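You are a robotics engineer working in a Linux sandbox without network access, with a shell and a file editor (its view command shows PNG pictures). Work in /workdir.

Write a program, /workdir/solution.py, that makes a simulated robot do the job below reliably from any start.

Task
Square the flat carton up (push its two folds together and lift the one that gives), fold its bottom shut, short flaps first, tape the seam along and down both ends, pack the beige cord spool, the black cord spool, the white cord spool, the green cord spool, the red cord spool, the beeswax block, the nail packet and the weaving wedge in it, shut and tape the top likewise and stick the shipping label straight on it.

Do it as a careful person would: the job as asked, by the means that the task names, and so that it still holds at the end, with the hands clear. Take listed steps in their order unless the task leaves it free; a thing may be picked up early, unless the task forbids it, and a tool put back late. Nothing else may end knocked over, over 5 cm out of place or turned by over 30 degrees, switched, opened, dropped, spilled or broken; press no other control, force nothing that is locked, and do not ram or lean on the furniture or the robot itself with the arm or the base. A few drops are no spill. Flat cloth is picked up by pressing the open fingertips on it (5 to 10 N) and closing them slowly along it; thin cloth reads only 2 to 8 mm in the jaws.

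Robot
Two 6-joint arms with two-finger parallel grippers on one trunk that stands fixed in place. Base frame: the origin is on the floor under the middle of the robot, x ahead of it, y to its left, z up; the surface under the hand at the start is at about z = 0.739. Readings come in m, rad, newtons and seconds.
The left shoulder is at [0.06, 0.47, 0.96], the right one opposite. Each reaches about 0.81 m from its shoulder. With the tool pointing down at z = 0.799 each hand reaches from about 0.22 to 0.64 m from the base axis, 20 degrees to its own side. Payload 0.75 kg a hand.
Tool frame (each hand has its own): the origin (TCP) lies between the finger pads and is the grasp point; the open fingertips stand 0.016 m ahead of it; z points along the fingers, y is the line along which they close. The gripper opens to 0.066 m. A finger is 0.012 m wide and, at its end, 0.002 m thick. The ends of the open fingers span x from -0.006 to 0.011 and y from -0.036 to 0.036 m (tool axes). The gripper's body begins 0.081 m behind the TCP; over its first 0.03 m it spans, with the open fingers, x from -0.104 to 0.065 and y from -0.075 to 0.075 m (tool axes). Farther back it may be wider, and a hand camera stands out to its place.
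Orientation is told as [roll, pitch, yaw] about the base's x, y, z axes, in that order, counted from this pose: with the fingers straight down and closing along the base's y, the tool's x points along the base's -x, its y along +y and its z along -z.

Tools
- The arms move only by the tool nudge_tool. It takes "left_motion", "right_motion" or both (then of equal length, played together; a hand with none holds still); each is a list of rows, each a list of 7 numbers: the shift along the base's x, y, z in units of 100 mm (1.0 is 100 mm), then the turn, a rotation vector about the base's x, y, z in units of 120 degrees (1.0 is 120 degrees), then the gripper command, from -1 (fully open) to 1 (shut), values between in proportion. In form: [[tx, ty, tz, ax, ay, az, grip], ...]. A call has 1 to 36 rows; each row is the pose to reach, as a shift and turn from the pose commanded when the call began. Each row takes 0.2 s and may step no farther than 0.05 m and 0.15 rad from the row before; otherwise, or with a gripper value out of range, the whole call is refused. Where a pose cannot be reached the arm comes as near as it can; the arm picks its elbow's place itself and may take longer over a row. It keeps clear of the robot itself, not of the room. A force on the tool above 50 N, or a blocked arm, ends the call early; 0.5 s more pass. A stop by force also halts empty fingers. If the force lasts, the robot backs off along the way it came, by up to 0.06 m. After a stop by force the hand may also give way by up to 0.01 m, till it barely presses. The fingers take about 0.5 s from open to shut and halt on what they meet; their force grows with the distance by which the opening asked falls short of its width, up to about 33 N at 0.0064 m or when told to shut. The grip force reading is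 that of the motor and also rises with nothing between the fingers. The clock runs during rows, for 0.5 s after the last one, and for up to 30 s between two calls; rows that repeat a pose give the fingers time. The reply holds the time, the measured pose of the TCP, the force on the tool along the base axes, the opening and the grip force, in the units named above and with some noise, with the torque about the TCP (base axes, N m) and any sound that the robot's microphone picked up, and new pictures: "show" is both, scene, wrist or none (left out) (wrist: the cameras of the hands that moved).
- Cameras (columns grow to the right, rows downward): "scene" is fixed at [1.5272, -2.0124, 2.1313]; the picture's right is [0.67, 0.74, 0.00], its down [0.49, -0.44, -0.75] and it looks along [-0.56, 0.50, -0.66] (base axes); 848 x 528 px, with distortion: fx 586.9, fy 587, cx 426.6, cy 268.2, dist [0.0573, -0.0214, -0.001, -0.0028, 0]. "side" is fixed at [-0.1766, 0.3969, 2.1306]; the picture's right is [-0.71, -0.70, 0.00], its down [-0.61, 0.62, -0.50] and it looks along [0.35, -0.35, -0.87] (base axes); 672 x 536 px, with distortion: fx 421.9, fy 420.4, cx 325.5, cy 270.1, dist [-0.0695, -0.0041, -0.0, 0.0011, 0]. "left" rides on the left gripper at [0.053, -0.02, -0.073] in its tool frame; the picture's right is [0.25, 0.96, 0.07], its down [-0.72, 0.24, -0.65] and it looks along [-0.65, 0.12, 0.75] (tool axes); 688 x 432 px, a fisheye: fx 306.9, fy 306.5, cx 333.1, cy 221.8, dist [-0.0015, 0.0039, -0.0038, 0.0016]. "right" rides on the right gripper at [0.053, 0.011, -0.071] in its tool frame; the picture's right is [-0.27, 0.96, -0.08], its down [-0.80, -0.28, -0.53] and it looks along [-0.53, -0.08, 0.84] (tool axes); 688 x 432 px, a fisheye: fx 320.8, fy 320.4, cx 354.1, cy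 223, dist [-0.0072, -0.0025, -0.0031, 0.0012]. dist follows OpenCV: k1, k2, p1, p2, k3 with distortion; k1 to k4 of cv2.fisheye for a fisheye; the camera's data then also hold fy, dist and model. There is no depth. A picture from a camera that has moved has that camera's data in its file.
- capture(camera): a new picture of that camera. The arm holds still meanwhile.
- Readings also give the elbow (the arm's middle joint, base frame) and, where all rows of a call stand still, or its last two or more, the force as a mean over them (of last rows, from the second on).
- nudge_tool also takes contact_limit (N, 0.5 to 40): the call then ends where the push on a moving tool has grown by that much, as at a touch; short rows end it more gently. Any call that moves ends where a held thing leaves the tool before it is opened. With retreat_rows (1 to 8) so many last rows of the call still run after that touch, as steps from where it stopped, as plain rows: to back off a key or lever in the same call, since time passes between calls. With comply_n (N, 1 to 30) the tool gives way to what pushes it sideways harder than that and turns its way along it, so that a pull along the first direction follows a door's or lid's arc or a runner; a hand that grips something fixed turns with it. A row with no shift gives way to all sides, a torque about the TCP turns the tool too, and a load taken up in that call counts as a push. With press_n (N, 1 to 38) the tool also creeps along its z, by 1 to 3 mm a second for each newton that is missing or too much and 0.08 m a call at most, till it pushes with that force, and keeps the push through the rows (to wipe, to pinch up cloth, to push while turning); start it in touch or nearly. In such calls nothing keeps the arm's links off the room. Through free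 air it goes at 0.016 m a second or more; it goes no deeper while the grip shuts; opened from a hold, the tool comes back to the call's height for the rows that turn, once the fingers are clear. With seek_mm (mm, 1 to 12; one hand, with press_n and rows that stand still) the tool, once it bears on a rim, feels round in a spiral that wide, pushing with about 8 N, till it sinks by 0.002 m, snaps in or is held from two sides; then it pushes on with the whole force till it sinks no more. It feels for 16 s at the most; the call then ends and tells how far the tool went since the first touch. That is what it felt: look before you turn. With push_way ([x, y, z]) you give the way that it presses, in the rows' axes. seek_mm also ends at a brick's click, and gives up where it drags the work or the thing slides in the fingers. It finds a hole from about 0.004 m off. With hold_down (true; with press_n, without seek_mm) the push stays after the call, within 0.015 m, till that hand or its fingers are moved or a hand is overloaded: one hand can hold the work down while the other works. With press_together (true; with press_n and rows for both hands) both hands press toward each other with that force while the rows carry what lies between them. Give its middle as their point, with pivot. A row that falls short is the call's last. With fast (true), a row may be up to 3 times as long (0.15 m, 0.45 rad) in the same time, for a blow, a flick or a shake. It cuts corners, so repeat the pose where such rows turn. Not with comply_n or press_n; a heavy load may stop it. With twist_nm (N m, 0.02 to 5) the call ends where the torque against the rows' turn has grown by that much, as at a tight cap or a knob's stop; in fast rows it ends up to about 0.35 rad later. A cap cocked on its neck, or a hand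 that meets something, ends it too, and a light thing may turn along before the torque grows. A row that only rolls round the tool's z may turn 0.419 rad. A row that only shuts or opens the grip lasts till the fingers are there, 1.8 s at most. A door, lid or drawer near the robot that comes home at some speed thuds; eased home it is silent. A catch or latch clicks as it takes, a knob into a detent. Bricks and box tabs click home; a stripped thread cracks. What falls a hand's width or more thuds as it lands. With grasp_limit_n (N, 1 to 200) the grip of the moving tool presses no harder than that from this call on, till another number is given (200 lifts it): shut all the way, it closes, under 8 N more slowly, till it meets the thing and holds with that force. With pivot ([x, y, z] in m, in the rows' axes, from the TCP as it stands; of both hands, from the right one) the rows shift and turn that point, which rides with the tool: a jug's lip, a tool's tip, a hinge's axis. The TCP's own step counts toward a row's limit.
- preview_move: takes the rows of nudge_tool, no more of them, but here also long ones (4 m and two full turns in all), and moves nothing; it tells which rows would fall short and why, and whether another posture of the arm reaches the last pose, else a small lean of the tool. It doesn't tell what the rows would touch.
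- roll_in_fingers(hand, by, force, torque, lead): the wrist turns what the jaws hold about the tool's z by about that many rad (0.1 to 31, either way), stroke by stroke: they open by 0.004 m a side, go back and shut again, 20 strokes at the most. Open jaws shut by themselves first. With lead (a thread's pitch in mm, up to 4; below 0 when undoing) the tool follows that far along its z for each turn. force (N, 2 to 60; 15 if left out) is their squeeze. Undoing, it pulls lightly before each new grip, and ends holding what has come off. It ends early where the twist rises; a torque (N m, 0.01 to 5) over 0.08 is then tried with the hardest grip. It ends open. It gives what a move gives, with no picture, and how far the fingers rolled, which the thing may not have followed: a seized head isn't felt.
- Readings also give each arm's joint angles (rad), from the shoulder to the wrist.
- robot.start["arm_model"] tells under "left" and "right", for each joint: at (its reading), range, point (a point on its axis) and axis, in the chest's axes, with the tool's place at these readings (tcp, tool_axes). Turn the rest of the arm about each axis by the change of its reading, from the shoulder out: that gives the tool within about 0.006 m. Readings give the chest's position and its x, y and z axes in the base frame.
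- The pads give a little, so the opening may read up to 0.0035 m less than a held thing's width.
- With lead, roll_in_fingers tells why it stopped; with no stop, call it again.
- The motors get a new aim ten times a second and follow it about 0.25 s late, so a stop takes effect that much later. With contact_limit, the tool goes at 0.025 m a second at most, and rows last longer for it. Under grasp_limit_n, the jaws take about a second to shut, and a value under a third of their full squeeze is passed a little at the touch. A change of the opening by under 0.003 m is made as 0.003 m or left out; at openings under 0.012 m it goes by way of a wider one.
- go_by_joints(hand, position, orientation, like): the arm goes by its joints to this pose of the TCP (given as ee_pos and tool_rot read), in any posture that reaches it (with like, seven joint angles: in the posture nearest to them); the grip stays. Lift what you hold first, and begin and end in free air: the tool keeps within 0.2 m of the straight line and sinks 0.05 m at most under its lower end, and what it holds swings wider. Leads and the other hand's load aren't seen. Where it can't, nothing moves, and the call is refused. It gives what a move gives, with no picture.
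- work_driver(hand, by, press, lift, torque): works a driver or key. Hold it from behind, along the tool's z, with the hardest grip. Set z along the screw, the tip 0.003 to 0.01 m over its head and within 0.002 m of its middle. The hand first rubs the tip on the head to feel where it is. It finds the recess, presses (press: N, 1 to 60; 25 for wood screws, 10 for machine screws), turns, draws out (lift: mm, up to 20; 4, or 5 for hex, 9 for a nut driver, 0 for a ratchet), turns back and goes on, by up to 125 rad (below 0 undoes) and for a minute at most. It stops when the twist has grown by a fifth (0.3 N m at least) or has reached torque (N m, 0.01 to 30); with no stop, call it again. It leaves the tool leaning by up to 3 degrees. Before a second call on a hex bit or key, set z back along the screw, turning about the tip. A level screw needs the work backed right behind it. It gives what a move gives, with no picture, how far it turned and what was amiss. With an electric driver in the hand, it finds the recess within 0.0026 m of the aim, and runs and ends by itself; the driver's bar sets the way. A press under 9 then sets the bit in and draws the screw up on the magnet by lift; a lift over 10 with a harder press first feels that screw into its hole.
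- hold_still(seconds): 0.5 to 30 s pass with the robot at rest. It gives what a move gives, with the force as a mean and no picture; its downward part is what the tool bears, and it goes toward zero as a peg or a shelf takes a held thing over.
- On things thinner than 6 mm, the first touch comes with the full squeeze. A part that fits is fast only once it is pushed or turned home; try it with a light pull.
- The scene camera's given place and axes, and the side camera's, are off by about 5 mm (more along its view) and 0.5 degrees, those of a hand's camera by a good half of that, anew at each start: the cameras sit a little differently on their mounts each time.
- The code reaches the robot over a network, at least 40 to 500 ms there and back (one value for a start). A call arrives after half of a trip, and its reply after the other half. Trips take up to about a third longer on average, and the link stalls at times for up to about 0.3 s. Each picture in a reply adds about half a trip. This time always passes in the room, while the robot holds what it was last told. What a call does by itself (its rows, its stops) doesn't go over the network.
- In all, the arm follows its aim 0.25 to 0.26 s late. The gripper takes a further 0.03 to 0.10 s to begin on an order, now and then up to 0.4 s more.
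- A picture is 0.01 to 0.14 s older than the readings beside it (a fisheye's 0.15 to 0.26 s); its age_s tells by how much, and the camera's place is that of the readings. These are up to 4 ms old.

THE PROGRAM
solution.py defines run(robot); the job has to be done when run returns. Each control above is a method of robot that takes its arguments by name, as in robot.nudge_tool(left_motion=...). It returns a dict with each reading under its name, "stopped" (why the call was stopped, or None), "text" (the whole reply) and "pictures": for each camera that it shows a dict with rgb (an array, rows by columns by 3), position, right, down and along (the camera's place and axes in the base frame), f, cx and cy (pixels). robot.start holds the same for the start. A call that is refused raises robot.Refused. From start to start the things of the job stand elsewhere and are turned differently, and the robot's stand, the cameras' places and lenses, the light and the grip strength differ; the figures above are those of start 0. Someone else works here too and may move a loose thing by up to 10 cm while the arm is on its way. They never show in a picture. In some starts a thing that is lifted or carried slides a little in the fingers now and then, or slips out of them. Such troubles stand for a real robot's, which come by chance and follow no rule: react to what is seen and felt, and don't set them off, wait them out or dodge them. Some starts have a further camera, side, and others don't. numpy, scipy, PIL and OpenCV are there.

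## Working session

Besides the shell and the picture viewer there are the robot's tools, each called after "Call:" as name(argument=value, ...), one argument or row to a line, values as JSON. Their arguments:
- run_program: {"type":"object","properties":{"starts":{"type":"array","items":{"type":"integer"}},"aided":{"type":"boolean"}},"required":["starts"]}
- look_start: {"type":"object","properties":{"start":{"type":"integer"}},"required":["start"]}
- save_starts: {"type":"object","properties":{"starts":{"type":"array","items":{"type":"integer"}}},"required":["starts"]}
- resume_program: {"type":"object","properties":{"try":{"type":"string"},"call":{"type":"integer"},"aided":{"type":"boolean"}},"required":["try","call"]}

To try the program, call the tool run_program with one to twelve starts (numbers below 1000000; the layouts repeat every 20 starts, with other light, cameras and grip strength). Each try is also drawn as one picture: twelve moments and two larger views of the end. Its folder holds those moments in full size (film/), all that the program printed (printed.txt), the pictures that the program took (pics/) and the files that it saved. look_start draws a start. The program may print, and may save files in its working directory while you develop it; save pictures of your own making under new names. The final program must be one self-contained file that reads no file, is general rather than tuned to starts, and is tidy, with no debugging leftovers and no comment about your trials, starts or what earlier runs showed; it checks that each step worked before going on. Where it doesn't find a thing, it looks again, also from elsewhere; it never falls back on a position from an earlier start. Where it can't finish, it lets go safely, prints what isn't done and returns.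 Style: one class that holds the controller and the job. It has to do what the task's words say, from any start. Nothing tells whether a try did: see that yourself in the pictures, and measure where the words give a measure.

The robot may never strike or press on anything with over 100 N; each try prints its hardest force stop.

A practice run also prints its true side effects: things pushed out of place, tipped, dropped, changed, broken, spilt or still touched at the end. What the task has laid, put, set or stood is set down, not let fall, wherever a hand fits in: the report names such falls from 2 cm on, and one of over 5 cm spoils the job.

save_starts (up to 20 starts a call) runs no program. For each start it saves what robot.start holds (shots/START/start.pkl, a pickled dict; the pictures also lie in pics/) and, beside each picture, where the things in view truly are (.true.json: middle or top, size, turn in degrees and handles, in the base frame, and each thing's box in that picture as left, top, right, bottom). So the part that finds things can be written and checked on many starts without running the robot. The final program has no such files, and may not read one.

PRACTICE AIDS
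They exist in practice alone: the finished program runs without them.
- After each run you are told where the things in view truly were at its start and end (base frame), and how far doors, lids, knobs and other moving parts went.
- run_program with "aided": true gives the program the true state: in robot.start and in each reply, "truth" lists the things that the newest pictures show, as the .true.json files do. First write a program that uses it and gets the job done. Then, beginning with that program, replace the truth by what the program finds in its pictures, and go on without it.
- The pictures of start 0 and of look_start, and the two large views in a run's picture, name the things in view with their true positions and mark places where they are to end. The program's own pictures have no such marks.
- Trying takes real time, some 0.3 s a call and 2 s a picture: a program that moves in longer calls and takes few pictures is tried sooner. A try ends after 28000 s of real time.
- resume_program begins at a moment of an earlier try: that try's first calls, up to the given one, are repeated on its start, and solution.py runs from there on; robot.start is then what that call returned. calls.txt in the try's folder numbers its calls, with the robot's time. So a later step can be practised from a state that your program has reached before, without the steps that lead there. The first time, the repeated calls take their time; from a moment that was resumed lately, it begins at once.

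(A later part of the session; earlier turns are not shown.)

```bash
cd /workdir && wc -l dev/src/*.py
```

```text
  247 dev/src/00_head.py
  232 dev/src/10_arm.py
  187 dev/src/20_vision.py
  146 dev/src/30_open.py
   76 dev/src/40_flaps.py
   59 dev/src/50_turn.py
  176 dev/src/60_tape.py
   83 dev/src/70_pack.py
   66 dev/src/75_label.py
   45 dev/src/80_job.py
 1317 total
```

```bash
cd /workdir && cat dev/src/00_head.py dev/src/10_arm.py
```

```text
"""Square up a flat carton, tape its bottom, pack it, tape its top and label it."""
from collections import namedtuple
from contextlib import suppress
from functools import partial
from itertools import product

import cv2
import numpy as np
from scipy.interpolate import interp1d
from scipy.optimize import linear_sum_assignment
from scipy.spatial.transform import Rotation

X, Y, Z = np.eye(3)
DOWN = np.diag([-1.0, 1.0, -1.0])
HANDS = ("left", "right")
SIDE = {"left": 1, "right": -1}
ATTEMPTS = 4

# The arms: link lengths, the upper arm's crank, and the joints' stiffness, sag, friction lag and longest stride.
JOINTS = [0, 1, 3, 4, 5, 6]
UPPER_ARM, FOREARM, HAND, CRANK = 0.306, 0.3, 0.2, 0.1958
STIFFNESS = np.array([78, 230, 280, 56, 130, 30.0])
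SAG = np.array([0, 0.0155, 0.0087, 0, 0, 0])
LAG = np.array([0.0026, 0.012, 0.008, 0.004, 0.0055, 0.003])
STRIDE = np.array([0.2, 0.2, 0.2, 0.09, 0.1, 0.2])
OPEN, MOST_GIVE = 0.066, 0.058
TIP, PAD = np.array([0.003, 0, 0.015]), np.array([0.003, 0, 0.008])
FINGER = np.array([[x, y, z] for xs, ys, z in (((-0.002, 0.008), (0, 0.003), 0.015), ((-0.03, 0.026), (0.008, 0.04), -0.05),
                                               ((-0.035, 0.026), (0.006, 0.05), -0.085)) for x in xs for y in ys])
BODY = np.array([*product((-0.035, 0.02), np.linspace(-0.075, 0.075, 7), (-0.081, -0.11)),
                 *((x, y, z) for x, z in ((0.04, -0.068), (0.066, -0.068), (-0.104, -0.096)) for y in (-0.035, 0, 0.03))])

# Joint angles, the same for either arm, from which the hand's camera looks at the things.
GRID, HUES = 0.002, np.array([[0.7, 0, -0.7], [0, 0.6, 0], [0.34, -0.68, 0.34]]).T
PARK = (0, -0.3, 1.9, 0, 1.3, 0)
CARTON_LOOKS = [(1.63, 0.85, 0.61, -0.66, 1.8, 1.69), (0.69, 0.86, 0.61, 0.43, 1.59, 1.48), (1.08, 0.81, 0.66, -0.33, 1.56, -1.35),
                (1.57, 0.82, 0.93, -0.97, 1.62, -1.33), (0.36, 0.25, 1.78, 0.76, 0.99, -1.6), (0.08, 0.01, 2.22, 1.13, 1.18, -0.35),
                (1.42, 0.04, 2.22, 1.7, -0.72, 1.99), (0.39, 0.11, 2.06, -1.91, -0.74, -1.19)]
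TOOL_LOOKS = [(0.8, 0.6, 1.1, -0.8, 1.5, -1.4), (0.3, 0.3, 1.3, 0, 1.3, 0.3), (0.2, 0, 1.8, 0, 1.3, 0.2), (0.1, -0.2, 2, 0, 1.5, 0.1)]
GOODS_LOOKS = [(-0.7, -0.2, 2, 0.5, 1.2, -2.3), (0.6, 0.4, 1.2, -0.7, 1.4, -2.5), (0.3, -0.1, 1.8, 0, 1.45, 0.3),
               (0.3, -0.4, 2, 0.4, 1.4, 1.7), (-0.1, 0.2, 1.3, 0.6, 1.7, 1.3), (-0.1, -0.1, 1.6, 0.5, 1.3, 2.4)]
BOX_LOOKS = [(0.8, -0.4, 1.8, 0.4, 1, 1.5), (0.2, 0, 1.6, 1.2, 1.3, 1.9)]
WALL_LOOK = (0, 0, 2.1, 1.3, 0.7, 2.5)
TOOL_AREA, GOODS_AREA = ((0.25, 0.78), (-0.6, -0.16)), ((0.24, 0.73), (0.15, 0.62))
FURNITURE = (("table", 0, 0), ("stand", 0, 0), ("leaflet", 0.79, 0.12))

# The carton: half its inner length and width, its board, and its flaps.
HALF_LONG, HALF_SHORT, BOARD, FLAP = 0.12, 0.085, 0.0037, 0.086
WALL, HINGE_STEP, LABEL_ACROSS = 0.101, 0.0045, -0.04

# Where the carton is worked on: the lying tube's right edge; then the standing carton's middle and the direction of its seam.
TUBE_PLACE = (0.39, -0.16)
FOLDING_PLACE, TAPING_PLACE, TURNING_PLACE, PACKING_PLACE = ((0.38, -0.02), 118), ((0.39, 0), 145), ((0.388, -0.015), 108), ((0.365, 0.055), 118)

# The tape gun, from the point where it is held: x toward the roller, y the way it is drawn, z along the roller.
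ROLLER, ROLLER_RADIUS = np.array([0.183, 0.0375, 0]), 0.012
TAPE_START = (-0.166, 0.04, -25)
GUN_NOSE, GUN_LOAD = np.array([0.181, 0.048, 0.03]), (4.5, np.array([0.065, -0.01, 0]))

# Where the goods go: along and across the seam, the good that bears this one, and the hand's lean between the flaps.
SLOTS = {"beige cord spool": (-0.08, -0.039, None, -36), "black cord spool": (-0.08, 0.039, None, -36),
         "white cord spool": (0.086, -0.039, None, 27), "green cord spool": (0.086, 0.039, None, 27),
         "red cord spool": (0.02, 0.04, None, 0), "beeswax block": (-0.035, 0.005, None, -18),
         "nail packet": (0.003, -0.04, None, -7), "weaving wedge": (0.002, -0.041, "nail packet", -7)}

# A way point: the tool's point `at` comes to `point`, and pushes there with the force `push`.
Step = namedtuple("Step", "point R at gap push", defaults=(TIP, None, 0 * Z))
View = namedtuple("View", "hand q eye axes lens colour")
Thing = namedtuple("Thing", "kind foot azimuth match")

# How things look from above: size and colour, those of a patch in the middle, and the colour around (log ratios to the table's).
Look = namedtuple("Look", "length width height colour patch patch_colour around", defaults=(0, (0, 0), 0, -0.22))
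LOOKS = {"spool": Look(0.052, 0.052, 0.043, (0.34, 0.18, -0.12), (0.009, 0.009), (-0.7, -1.1, -1.6)),
         "block": Look(0.06, 0.036, 0.024, (0.3, 0.12, -0.65), (0.044, 0.017), (0.25, 0.24, 0.2)),
         "packet": Look(0.076, 0.045, 0.03, (0.3, 0.17, -0.05), (0.062, 0.032), (0.37, 0.37, 0.37)),
         "wedge": Look(0.091, 0.028, 0.015, (-0.35, -0.65, -0.85)),
         "handle": Look(0.126, 0.025, 0.04, (0.15, -0.8, -0.85)),
         "label": Look(0.114, 0.076, 0.075, (0.3, 0.3, 0.3), around=-0.5),
         "feeder": Look(0.12, 0.12, 0.075), "roll": Look(0.112, 0.112, 0.058), "carton": Look(0.25, 0.18, 0.3), "flat": Look(0.273, 0.414, 0.014),
         "table": Look(2, 2, 0), "stand": Look(0.4, 1.4, 0.1), "leaflet": Look(0.2, 0.6, 0.35)}
ROUND = ("spool", "roll")

# The cords' colours, as log ratios to the wood of their spools.
CORDS = {"beige cord spool": (-0.65, -0.7, -0.62), "black cord spool": (-1.5, -1.4, -1.15), "white cord spool": (-0.4, -0.28, -0.04),
         "green cord spool": (-1.15, -0.92, -0.85), "red cord spool": (-0.87, -1.28, -1.09)}


class Trouble(Exception):
    """A step of the job did not work."""


def unit(v):
    v = np.asarray(v, float)
    return v / np.linalg.norm(v, axis=-1, keepdims=True)


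def norm(v):
    return np.linalg.norm(v, axis=-1)


def exp_rot(w):
    return cv2.Rodrigues(np.asarray(w, float))[0]


def log_rot(R):
    return Rotation.from_matrix(R).as_rotvec()


def rot(axis, degrees):
    return exp_rot(unit(axis) * np.radians(degrees))


def tool_axes(z, y):
    """Tool axes with the fingers along z, closing as nearly along y as they can."""
    z = unit(z)
    y = unit(y - z * np.dot(y, z))
    return np.stack([np.cross(y, z), y, z], 1)


def heading(azimuth):
    return rot(Z, azimuth) @ X


def pointing(azimuth, pitch, roll=0):
    """Tool axes with the fingers toward azimuth and pitch degrees down; with no roll the camera is underneath."""
    return rot(Z, azimuth) @ rot(Y, 90 + pitch) @ rot(Z, roll)


def fingertip(side, gap=OPEN):
    return TIP + side * (gap / 2 + 0.001) * Y


def hand_points(step):
    """Points all over the hand at a step."""
    finger = np.linspace(FINGER[:4], FINGER[4:8], 6).reshape(-1, 3) * [1, 0.7, 1] + step.gap / 2 * Y
    return step.point + (np.r_[finger, finger * [1, -1, 1], BODY] - step.at) @ step.R.T


def distances(points, things):
    """How far each of the points is from the nearest of the things; below zero if it is inside one."""
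    least = np.ones(points.shape[:-1])
    for thing in things:
        length, width, height = LOOKS[thing.kind][:3]
        local = np.abs((points - thing.foot) @ rot(Z, thing.azimuth))
        beside = norm(local[..., :2]) - length / 2 if thing.kind in ROUND else (local[..., :2] - [length / 2, width / 2]).max(-1)
        least = np.minimum(least, np.maximum(beside, local[..., 2] - height - 0.002))
    return least


def clearance(points, things):
    return distances(points, things).min()


def warmth(colour):
    return (colour[..., 0] - colour[..., 2]) / (colour[..., 0] + colour[..., 2] + 20)


def redness(colour):
    return (colour @ [1, -2, 1]) / (colour.sum(-1) + 30)


def whiteness(colour):
    return colour.min(-1) / 255


def sample(image, pixels):
    """The picture's values between its pixels; NaN outside of it."""
    found = cv2.remap(image, pixels.reshape(-1, pixels.shape[-2], 2).astype(np.float32), None, cv2.INTER_LINEAR,
                      borderValue=[np.nan] * 4)
    return found.reshape(pixels.shape[:-1] + image.shape[2:])


def through_lens(lens, rays):
    """The fisheye's pixels for rays in the camera's axes."""
    radius = norm(rays[..., :2]) + 1e-9
    angle = np.arctan2(radius, rays[..., 2])
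    scale = angle * np.polyval([*lens["dist"][::-1], 1], np.minimum(angle, 1.4) ** 2) / radius
    return rays[..., :2] * scale[..., None] * [lens["f"], lens["fy"]] + [lens["cx"], lens["cy"]]


def template(kind, azimuth):
    """A thing's look on the grid of the views from above, and how much each cell counts."""
    look = LOOKS[kind]
    cells = GRID * np.arange(-40, 41)
    local = np.abs(np.stack(np.meshgrid(cells, cells, indexing="ij"), -1) @ rot(Z, azimuth)[:2, :2])
    body, patch = (norm(local) - size[0] / 2 if kind in ROUND else (local - np.array(size) / 2).max(-1)
                   for size in (look[:2], look.patch))
    picture = np.where(patch[..., None] < 0, look.patch_colour, np.where(body[..., None] < 0, look.colour, look.around))
    return cv2.GaussianBlur(np.float32(picture @ HUES), (0, 0), 0.8), np.float32(body < 0.01)


def outlines(polygons, count=32):
    """Points round each of the polygons."""
    polygons = np.asarray(polygons, float)
    corner, share = np.divmod((np.arange(count) + 0.5) * polygons.shape[1] / count, 1)
    corner = corner.astype(int)
    return polygons[:, corner - 1] * (1 - share[:, None]) + polygons[:, corner] * share[:, None]


def carton_faces(corner, upper, lower):
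    """Both faces of the walls and flaps about the middle of the upper hinges, by the walls' angle and the flaps' angles."""
    across = HALF_SHORT * heading(corner)
    corners = [HALF_LONG * X - across, HALF_LONG * X + across, across - HALF_LONG * X, -across - HALF_LONG * X]
    faces = []
    for k, (a, b) in enumerate(zip(corners, corners[1:] + corners)):
        along, step = unit(b - a), HINGE_STEP * (k % 2 == 0)
        out = np.array([along[1], -along[0], 0])
        panels = [(a - step * Z, b - step * Z, (2 * step - WALL) * Z, out)]
        for hinge, up, angle in ((-step * Z, Z, upper[k]), ((step - WALL) * Z, -Z, lower[k])):
            cos, sin = np.cos(np.radians(angle)), np.sin(np.radians(angle))
            panels.append((a + hinge + 0.0033 * along, b + hinge - 0.0033 * along, FLAP * (cos * up - sin * out), cos * out + sin * up))
        faces += [np.array([p, q, q + way, p + way]) + depth * normal for p, q, way, normal in panels for depth in (0, BOARD)]
    return outlines(faces)


def gun_faces():
    """The tape gun's red parts: the faces of its handle and the hub of its roll."""
    corners = np.array(list(product((-0.111, 0.015), (-0.0102, 0.0102), (-0.015, 0.015))))
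    handle = corners[[[0, 1, 3, 2], [4, 5, 7, 6], [0, 1, 5, 4], [2, 3, 7, 6], [0, 2, 6, 4], [1, 3, 7, 5]]]
    hub = [[[0.075, -0.029, -0.024] + 0.0378 * heading(first + angle) for angle in range(0, 360, 5)] for first in (0, 3, 6, 9)]
    return np.r_[outlines(handle), outlines(hub)]


def kind_of(name):
    return name.split()[-1]


class Box(namedtuple("Box", "rim azimuth")):
    """The standing carton: the middle of its upper hinges, and the direction of its seam."""

    @property
    def s(self):
        return heading(self.azimuth)

    @property
    def n(self):
        return heading(self.azimuth - 90)

    def point(self, along=0.0, across=0.0, up=0.0):
        return self.rim + along * self.s + across * self.n + up * Z

    def on_flap(self, side, angle, radius, lift=0.004):
        """A point over the flap of the wall that faces `side`, with the flap folded in by `angle`."""
        hinge = self.rim + (HALF_LONG * side - HINGE_STEP * Z if abs(side @ self.s) > 0.5 else HALF_SHORT * side)
        return hinge + rot(np.cross(side, Z), angle) @ (radius * Z + lift * side)


class CartonPacker:
    def __init__(self, robot):
        self.robot = robot
        self.reading = robot.start
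        self.table, self.flat, self.box, self.flaps = 0.739, None, None, np.zeros(4)
        self.box_views, self.seen_at = [], None
        self.opening, self.failures = 2, 0
        self.tools, self.goods, self.held, self.packed = [], {}, None, []
        self.has_gun, self.gun, self.gun_home = False, np.zeros(6), None
        self.taping, self.taped, self.sounds = False, False, ""
        self.set_up_arms(robot.start)

    # ------------------------------------------------------------------ kinematics

    def set_up_arms(self, start):
        model = start["arm_model"]
        self.shoulder = {h: np.array(model[h]["point"][1]) + start["chest position"] for h in HANDS}
        self.range = {h: np.array(model[h]["range"])[JOINTS] for h in HANDS}
        self.offset = {h: np.zeros(6) for h in HANDS}
        self.mount = {h: np.zeros(6) for h in HANDS}
        self.aim = {h: self.joints(h) for h in HANDS}
        self.sent = dict(self.aim)
        self.trim = {h: np.zeros(6) for h in HANDS}
        self.lead = {h: np.zeros(6) for h in HANDS}
        self.push = {h: 0 * Z for h in HANDS}
        self.at = {h: TIP for h in HANDS}
        self.gap = {h: OPEN for h in HANDS}
        self.load = {h: (0.0, 0 * Z) for h in HANDS}

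    def joints(self, hand):
        return np.array(self.reading[hand + "_joint angles"])[JOINTS] + self.offset[hand]

    def chain(self, hand, q):
        """TCP, tool axes, and a point on and the direction of each joint's axis."""
        mirror = -SIDE[hand]
        waist = exp_rot(mirror * q[0] * Z)
        forearm = waist @ exp_rot((q[1] + q[2]) * Y) @ exp_rot(mirror * q[3] * Z)
        R = forearm @ exp_rot(q[4] * Y) @ exp_rot(mirror * q[5] * Z)
        shoulder = self.shoulder[hand]
        elbow = shoulder + UPPER_ARM * waist @ [np.sin(q[1] + CRANK), 0, np.cos(q[1] + CRANK)]
        wrist = elbow + FOREARM * forearm[:, 2]
        axes = [mirror * Z, waist[:, 1], waist[:, 1], mirror * forearm[:, 2], forearm[:, 1], mirror * R[:, 2]]
        return wrist + HAND * R[:, 2], R, np.array([shoulder, shoulder, elbow, wrist, wrist, wrist]), np.array(axes)

    def solve(self, hand, p, R, bend):
        """Joint angles for a pose with the wrist bent the given way, or None."""
        mirror = -SIDE[hand]
        d = p - HAND * R[:, 2] - self.shoulder[hand]
        span = norm(d)
        if not 0.1 < span < UPPER_ARM + FOREARM - 0.005:
            return None
        turn = np.arctan2(d[1], d[0])
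        slope = np.arccos(d[2] / span)
        upper = slope - np.arccos((UPPER_ARM ** 2 + span ** 2 - FOREARM ** 2) / (2 * UPPER_ARM * span))
        fore = slope + np.arccos((FOREARM ** 2 + span ** 2 - UPPER_ARM ** 2) / (2 * FOREARM * span))
        W = (exp_rot(turn * Z) @ exp_rot(fore * Y)).T @ R
        q = np.array([mirror * turn, upper - CRANK, fore - upper + CRANK,
                      mirror * np.arctan2(bend * W[1, 2], bend * W[0, 2]), bend * np.arccos(min(W[2, 2], 1)),
                      mirror * np.arctan2(bend * W[2, 1], -bend * W[2, 0])])
        low, high = self.range[hand].T + self.offset[hand]
        return q if np.all((low + 0.02 < q) & (q < high - 0.02)) else None

    def pose(self, hand):
        return self.chain(hand, self.joints(hand))[:2]

    def here(self, hand, shift=0 * Z, **changes):
        """The step that the hand was last sent to, shifted."""
        p, R = self.chain(hand, self.aim[hand])[:2]
        return Step(p + R @ self.at[hand] + shift, R, self.at[hand])._replace(**changes)

    def about_waist(self, hand, step, degrees):
        """A step turned outward by the arm's first joint alone, which keeps its height exactly."""
        turn = rot(Z, SIDE[hand] * degrees)
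        return step._replace(point=self.shoulder[hand] + turn @ (step.point - self.shoulder[hand]), R=turn @ step.R)

    def nearest(self, hand, p, R, q):
        """The joint angles for a pose that lie nearest to q."""
        found = [x for x in (self.solve(hand, p, R, bend) for bend in (1, -1)) if x is not None]
        if not found:
            raise Trouble(f"the {hand} arm cannot reach {np.round(p, 3)}")
        return min(found, key=lambda x: np.abs(x - q).max())

    def line(self, hand, q, step):
        """Joint angles along the straight way from q to a step; past a straight wrist, by the joints."""
        p, R = self.chain(hand, q)[:2]
        start, turn, way = p + R @ step.at, log_rot(step.R @ R.T), [q]
        for k in np.linspace(0, 1, self.rows_needed(hand, q, step, 0.1, 0.5) + 1)[1:]:
            turned = exp_rot(k * turn) @ R
            way.append(self.nearest(hand, start + k * (step.point - start) - turned @ step.at, turned, way[-1]))
        way, end = np.array(way), self.nearest(hand, step.point - step.R @ step.at, step.R, q)
        if np.abs(way[:, 4]).min() < 0.2 and np.abs(end - q)[3:].max() < 1.8:
            return np.array([q, end])
        if np.abs(np.diff(way, axis=0)).max() > 0.8:
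            raise Trouble(f"the {hand} wrist cannot follow the way to {np.round(step.point, 3)}")
        return way

    def rows_needed(self, hand, q, step, speed, spin):
        p, R = self.chain(hand, q)[:2]
        return int(max(norm(step.point - p - R @ step.at) / (0.2 * speed), norm(step.point - step.R @ step.at - p) / 0.03,
                       norm(log_rot(step.R @ R.T)) / (0.2 * spin)) + 1)

    def posture(self, hand, steps, bends=(1, -1)):
        """Joint angles for the first step from which the arm follows all the others with the least travel."""
        found = []
        for bend in bends:
            way = [self.aim[hand], self.solve(hand, steps[0].point - steps[0].R @ steps[0].at, steps[0].R, bend)]
            if way[1] is None:
                continue
            try:
                for step in steps[1:]:
                    way.extend(self.line(hand, way[-1], step))
            except Trouble:
                continue
            found.append((np.abs(np.diff(way[1:], axis=0)).sum() + 0.5 * np.abs(way[1] - way[0]).sum(), way[1]))
        if not found:
            raise Trouble(f"the {hand} arm has no posture for the way from {np.round(steps[0].point, 3)}")
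        return min(found, key=lambda choice: choice[0])[1]

    # ------------------------------------------------------------------ motion

    def command(self, hand, q):
        """The pose to ask for, so that the soft joints come to q against friction, load and push."""
        p, R, points, axes = self.chain(hand, q)
        weight, centre = self.load[hand]
        torque = np.cross(axes, p + R @ self.at[hand] - points) @ self.push[hand]
        torque /= max(1, norm(self.chain(hand, q + torque / STIFFNESS)[0] - p) / MOST_GIVE)
        torque += np.cross(axes, p + R @ centre - points)[:, 2] * weight
        self.lead[hand] = np.clip(self.lead[hand] + 3 * (q - self.aim[hand]), -LAG, LAG)
        self.aim[hand] = q
        self.sent[hand] = np.clip(q - self.offset[hand] + self.trim[hand] + self.lead[hand] - SAG + torque / STIFFNESS,
                                  *self.range[hand].T)
        return self.chain(hand, self.sent[hand])[:2]

    def play(self, ways, **options):
        """Play rows of (joint angles, gap, push, point of push) for one hand or both."""
        for first in range(0, max(map(len, ways.values())), 36):
            motions = {}
            for hand, way in ways.items():
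                p0, R0 = self.chain(hand, self.sent[hand])[:2]
                rows = motions[hand + "_motion"] = []
                for q, self.gap[hand], self.push[hand], self.at[hand] in way[first:first + 36]:
                    p, R = self.command(hand, q)
                    rows.append([*(p - p0) * 10, *log_rot(R @ R0.T) / np.radians(120), 1 - 2 * self.gap[hand] / OPEN])
            strides = np.concatenate([np.diff(rows, axis=0, prepend=0) for rows in motions.values()])
            fast = bool(norm(strides[:, :3]).max() > 0.49 or norm(strides[:, 3:6]).max() > 0.071)
            self.reading = self.robot.nudge_tool(**motions, **options, fast=fast)
            self.sounds += self.reading["text"].partition("heard:")[2].partition("\n")[0]
            if self.reading["stopped"] or "out of reach" in self.reading["text"]:
                for hand in ways:
                    self.aim[hand], self.trim[hand], self.push[hand] = self.joints(hand), np.zeros(6), 0 * Z
                    self.sent[hand] = self.aim[hand] - self.offset[hand]
                raise Trouble(self.reading["stopped"] or "a move fell short")

    def move(self, left=None, right=None, speed=0.05, spin=0.5, hold=0, **options):
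        """Straight moves through steps; the hands reach steps of the same number together."""
        steps = {h: s if isinstance(s, list) else [s] for h, s in zip(HANDS, (left, right)) if s is not None}
        ways = {h: [(self.aim[h], self.gap[h], self.push[h], self.at[h])] for h in steps}
        for k in range(max(map(len, steps.values()))):
            goals = {h: s[min(k, len(s) - 1)] for h, s in steps.items()}
            lines = {h: self.line(h, ways[h][-1][0], s) for h, s in goals.items()}
            rows = int(max(max(self.rows_needed(h, lines[h][0], s, speed, spin), norm(s.push - ways[h][-1][2]) / 3 + 1,
                               max(np.abs(np.diff(lines[h], axis=0)).sum(0) / STRIDE) + 1) for h, s in goals.items()))
            for hand, step in goals.items():
                _, gap, push, _ = ways[hand][-1]
                along = interp1d(np.linspace(0, 1, len(lines[hand])), lines[hand], axis=0)
                ways[hand] += [(along(k), gap if step.gap is None else step.gap, push + k * (step.push - push), step.at)
                               for k in np.linspace(0, 1, rows + 1)[1:]]
        self.play({h: way[1:] + way[-1:] * hold for h, way in ways.items()}, **options)

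    def hop(self, hand, q):
        """A short move by the joints, if the arm agrees to it, after which the commanded pose is known exactly."""
        before, self.trim[hand], self.push[hand] = self.sent[hand], np.zeros(6), 0 * Z
        p, R = self.command(hand, q)
        try:
            self.reading = self.robot.go_by_joints(hand=hand, position=list(p), like=list(np.insert(self.sent[hand], 2, 0)),
                                                   orientation=list(Rotation.from_matrix(R @ DOWN).as_euler("xyz")))
        except self.robot.Refused:
            self.sent[hand] = before; log('HOP REFUSED')

    def park(self, hand):
        if not np.allclose(self.aim[hand], PARK):
            self.swing(hand, np.array(PARK))
            self.hop(hand, self.aim[hand])

    def swing(self, hand, q):
        """Move all joints evenly to q, with the shoulder raised on the way as far as it takes to clear the things."""
        def way(lift, rows):
            return [start + k * (q - start) - lift * np.sin(np.pi * k) * np.eye(6)[1] for k in np.linspace(0, 1, rows + 1)]

        def room(lift):
            steps = [Step(*self.chain(hand, angles)[:2], 0 * Z, self.gap[hand]) for angles in way(lift, 16)]
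            return sum(min(clearance(hand_points(step), self.obstacles()), 0.025) for step in steps) - 0.01 * lift

        start, self.trim[hand] = self.aim[hand], np.zeros(6)
        lift = max((0, 0.1, 0.2, 0.35, 0.5), key=room)
        poses = [self.chain(hand, angles) for angles in way(lift, 10)]
        paces = [max(norm(a[0] - b[0]) / 0.035, norm(log_rot(a[1] @ b[1].T)) / 0.11) for a, b in zip(poses, poses[1:])]
        rows = int(max(10 * max(paces), *np.abs(q - start) / STRIDE) + 1)
        self.play({hand: [(angles, self.gap[hand], 0 * Z, self.at[hand]) for angles in way(lift, rows)[1:]]})

    def ready(self, hand, steps, bends=(1, -1)):
        """Swing through free air to the first of the steps."""
        self.at[hand] = steps[0].at
        if steps[0].gap is not None:
            self.gap[hand] = steps[0].gap
        self.swing(hand, self.posture(hand, steps, bends))

    def ready_both(self, pairs):
        for k, hand in enumerate(HANDS):
            self.ready(hand, [pair[k] for pair in pairs])

    def both(self, pairs, **options):
        self.move(left=[pair[0] for pair in pairs], right=[pair[1] for pair in pairs], **options)

    def level(self, hand):
        """Take out, by the shoulder, the error in height that friction has left."""
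        for _ in range(12):
            error = self.miss(hand)[2]
            if abs(error) < 0.0008:
                return
            self.trim[hand] = self.trim[hand] + np.copysign(max(2 * abs(error), 0.003), error) * np.eye(6)[1]
            self.grip(hand, self.gap[hand], hold=1)

    def miss(self, hand):
        """How far the hand's working point is from where it was sent."""
        p, R = self.pose(hand)
        return p + R @ self.at[hand] - self.here(hand).point

    def grip(self, hand, gap, hold=3, **options):
        self.play({hand: [(self.aim[hand], gap, self.push[hand], self.at[hand])] * hold}, **options)
        return self.reading[hand + "_finger_gap"]
```

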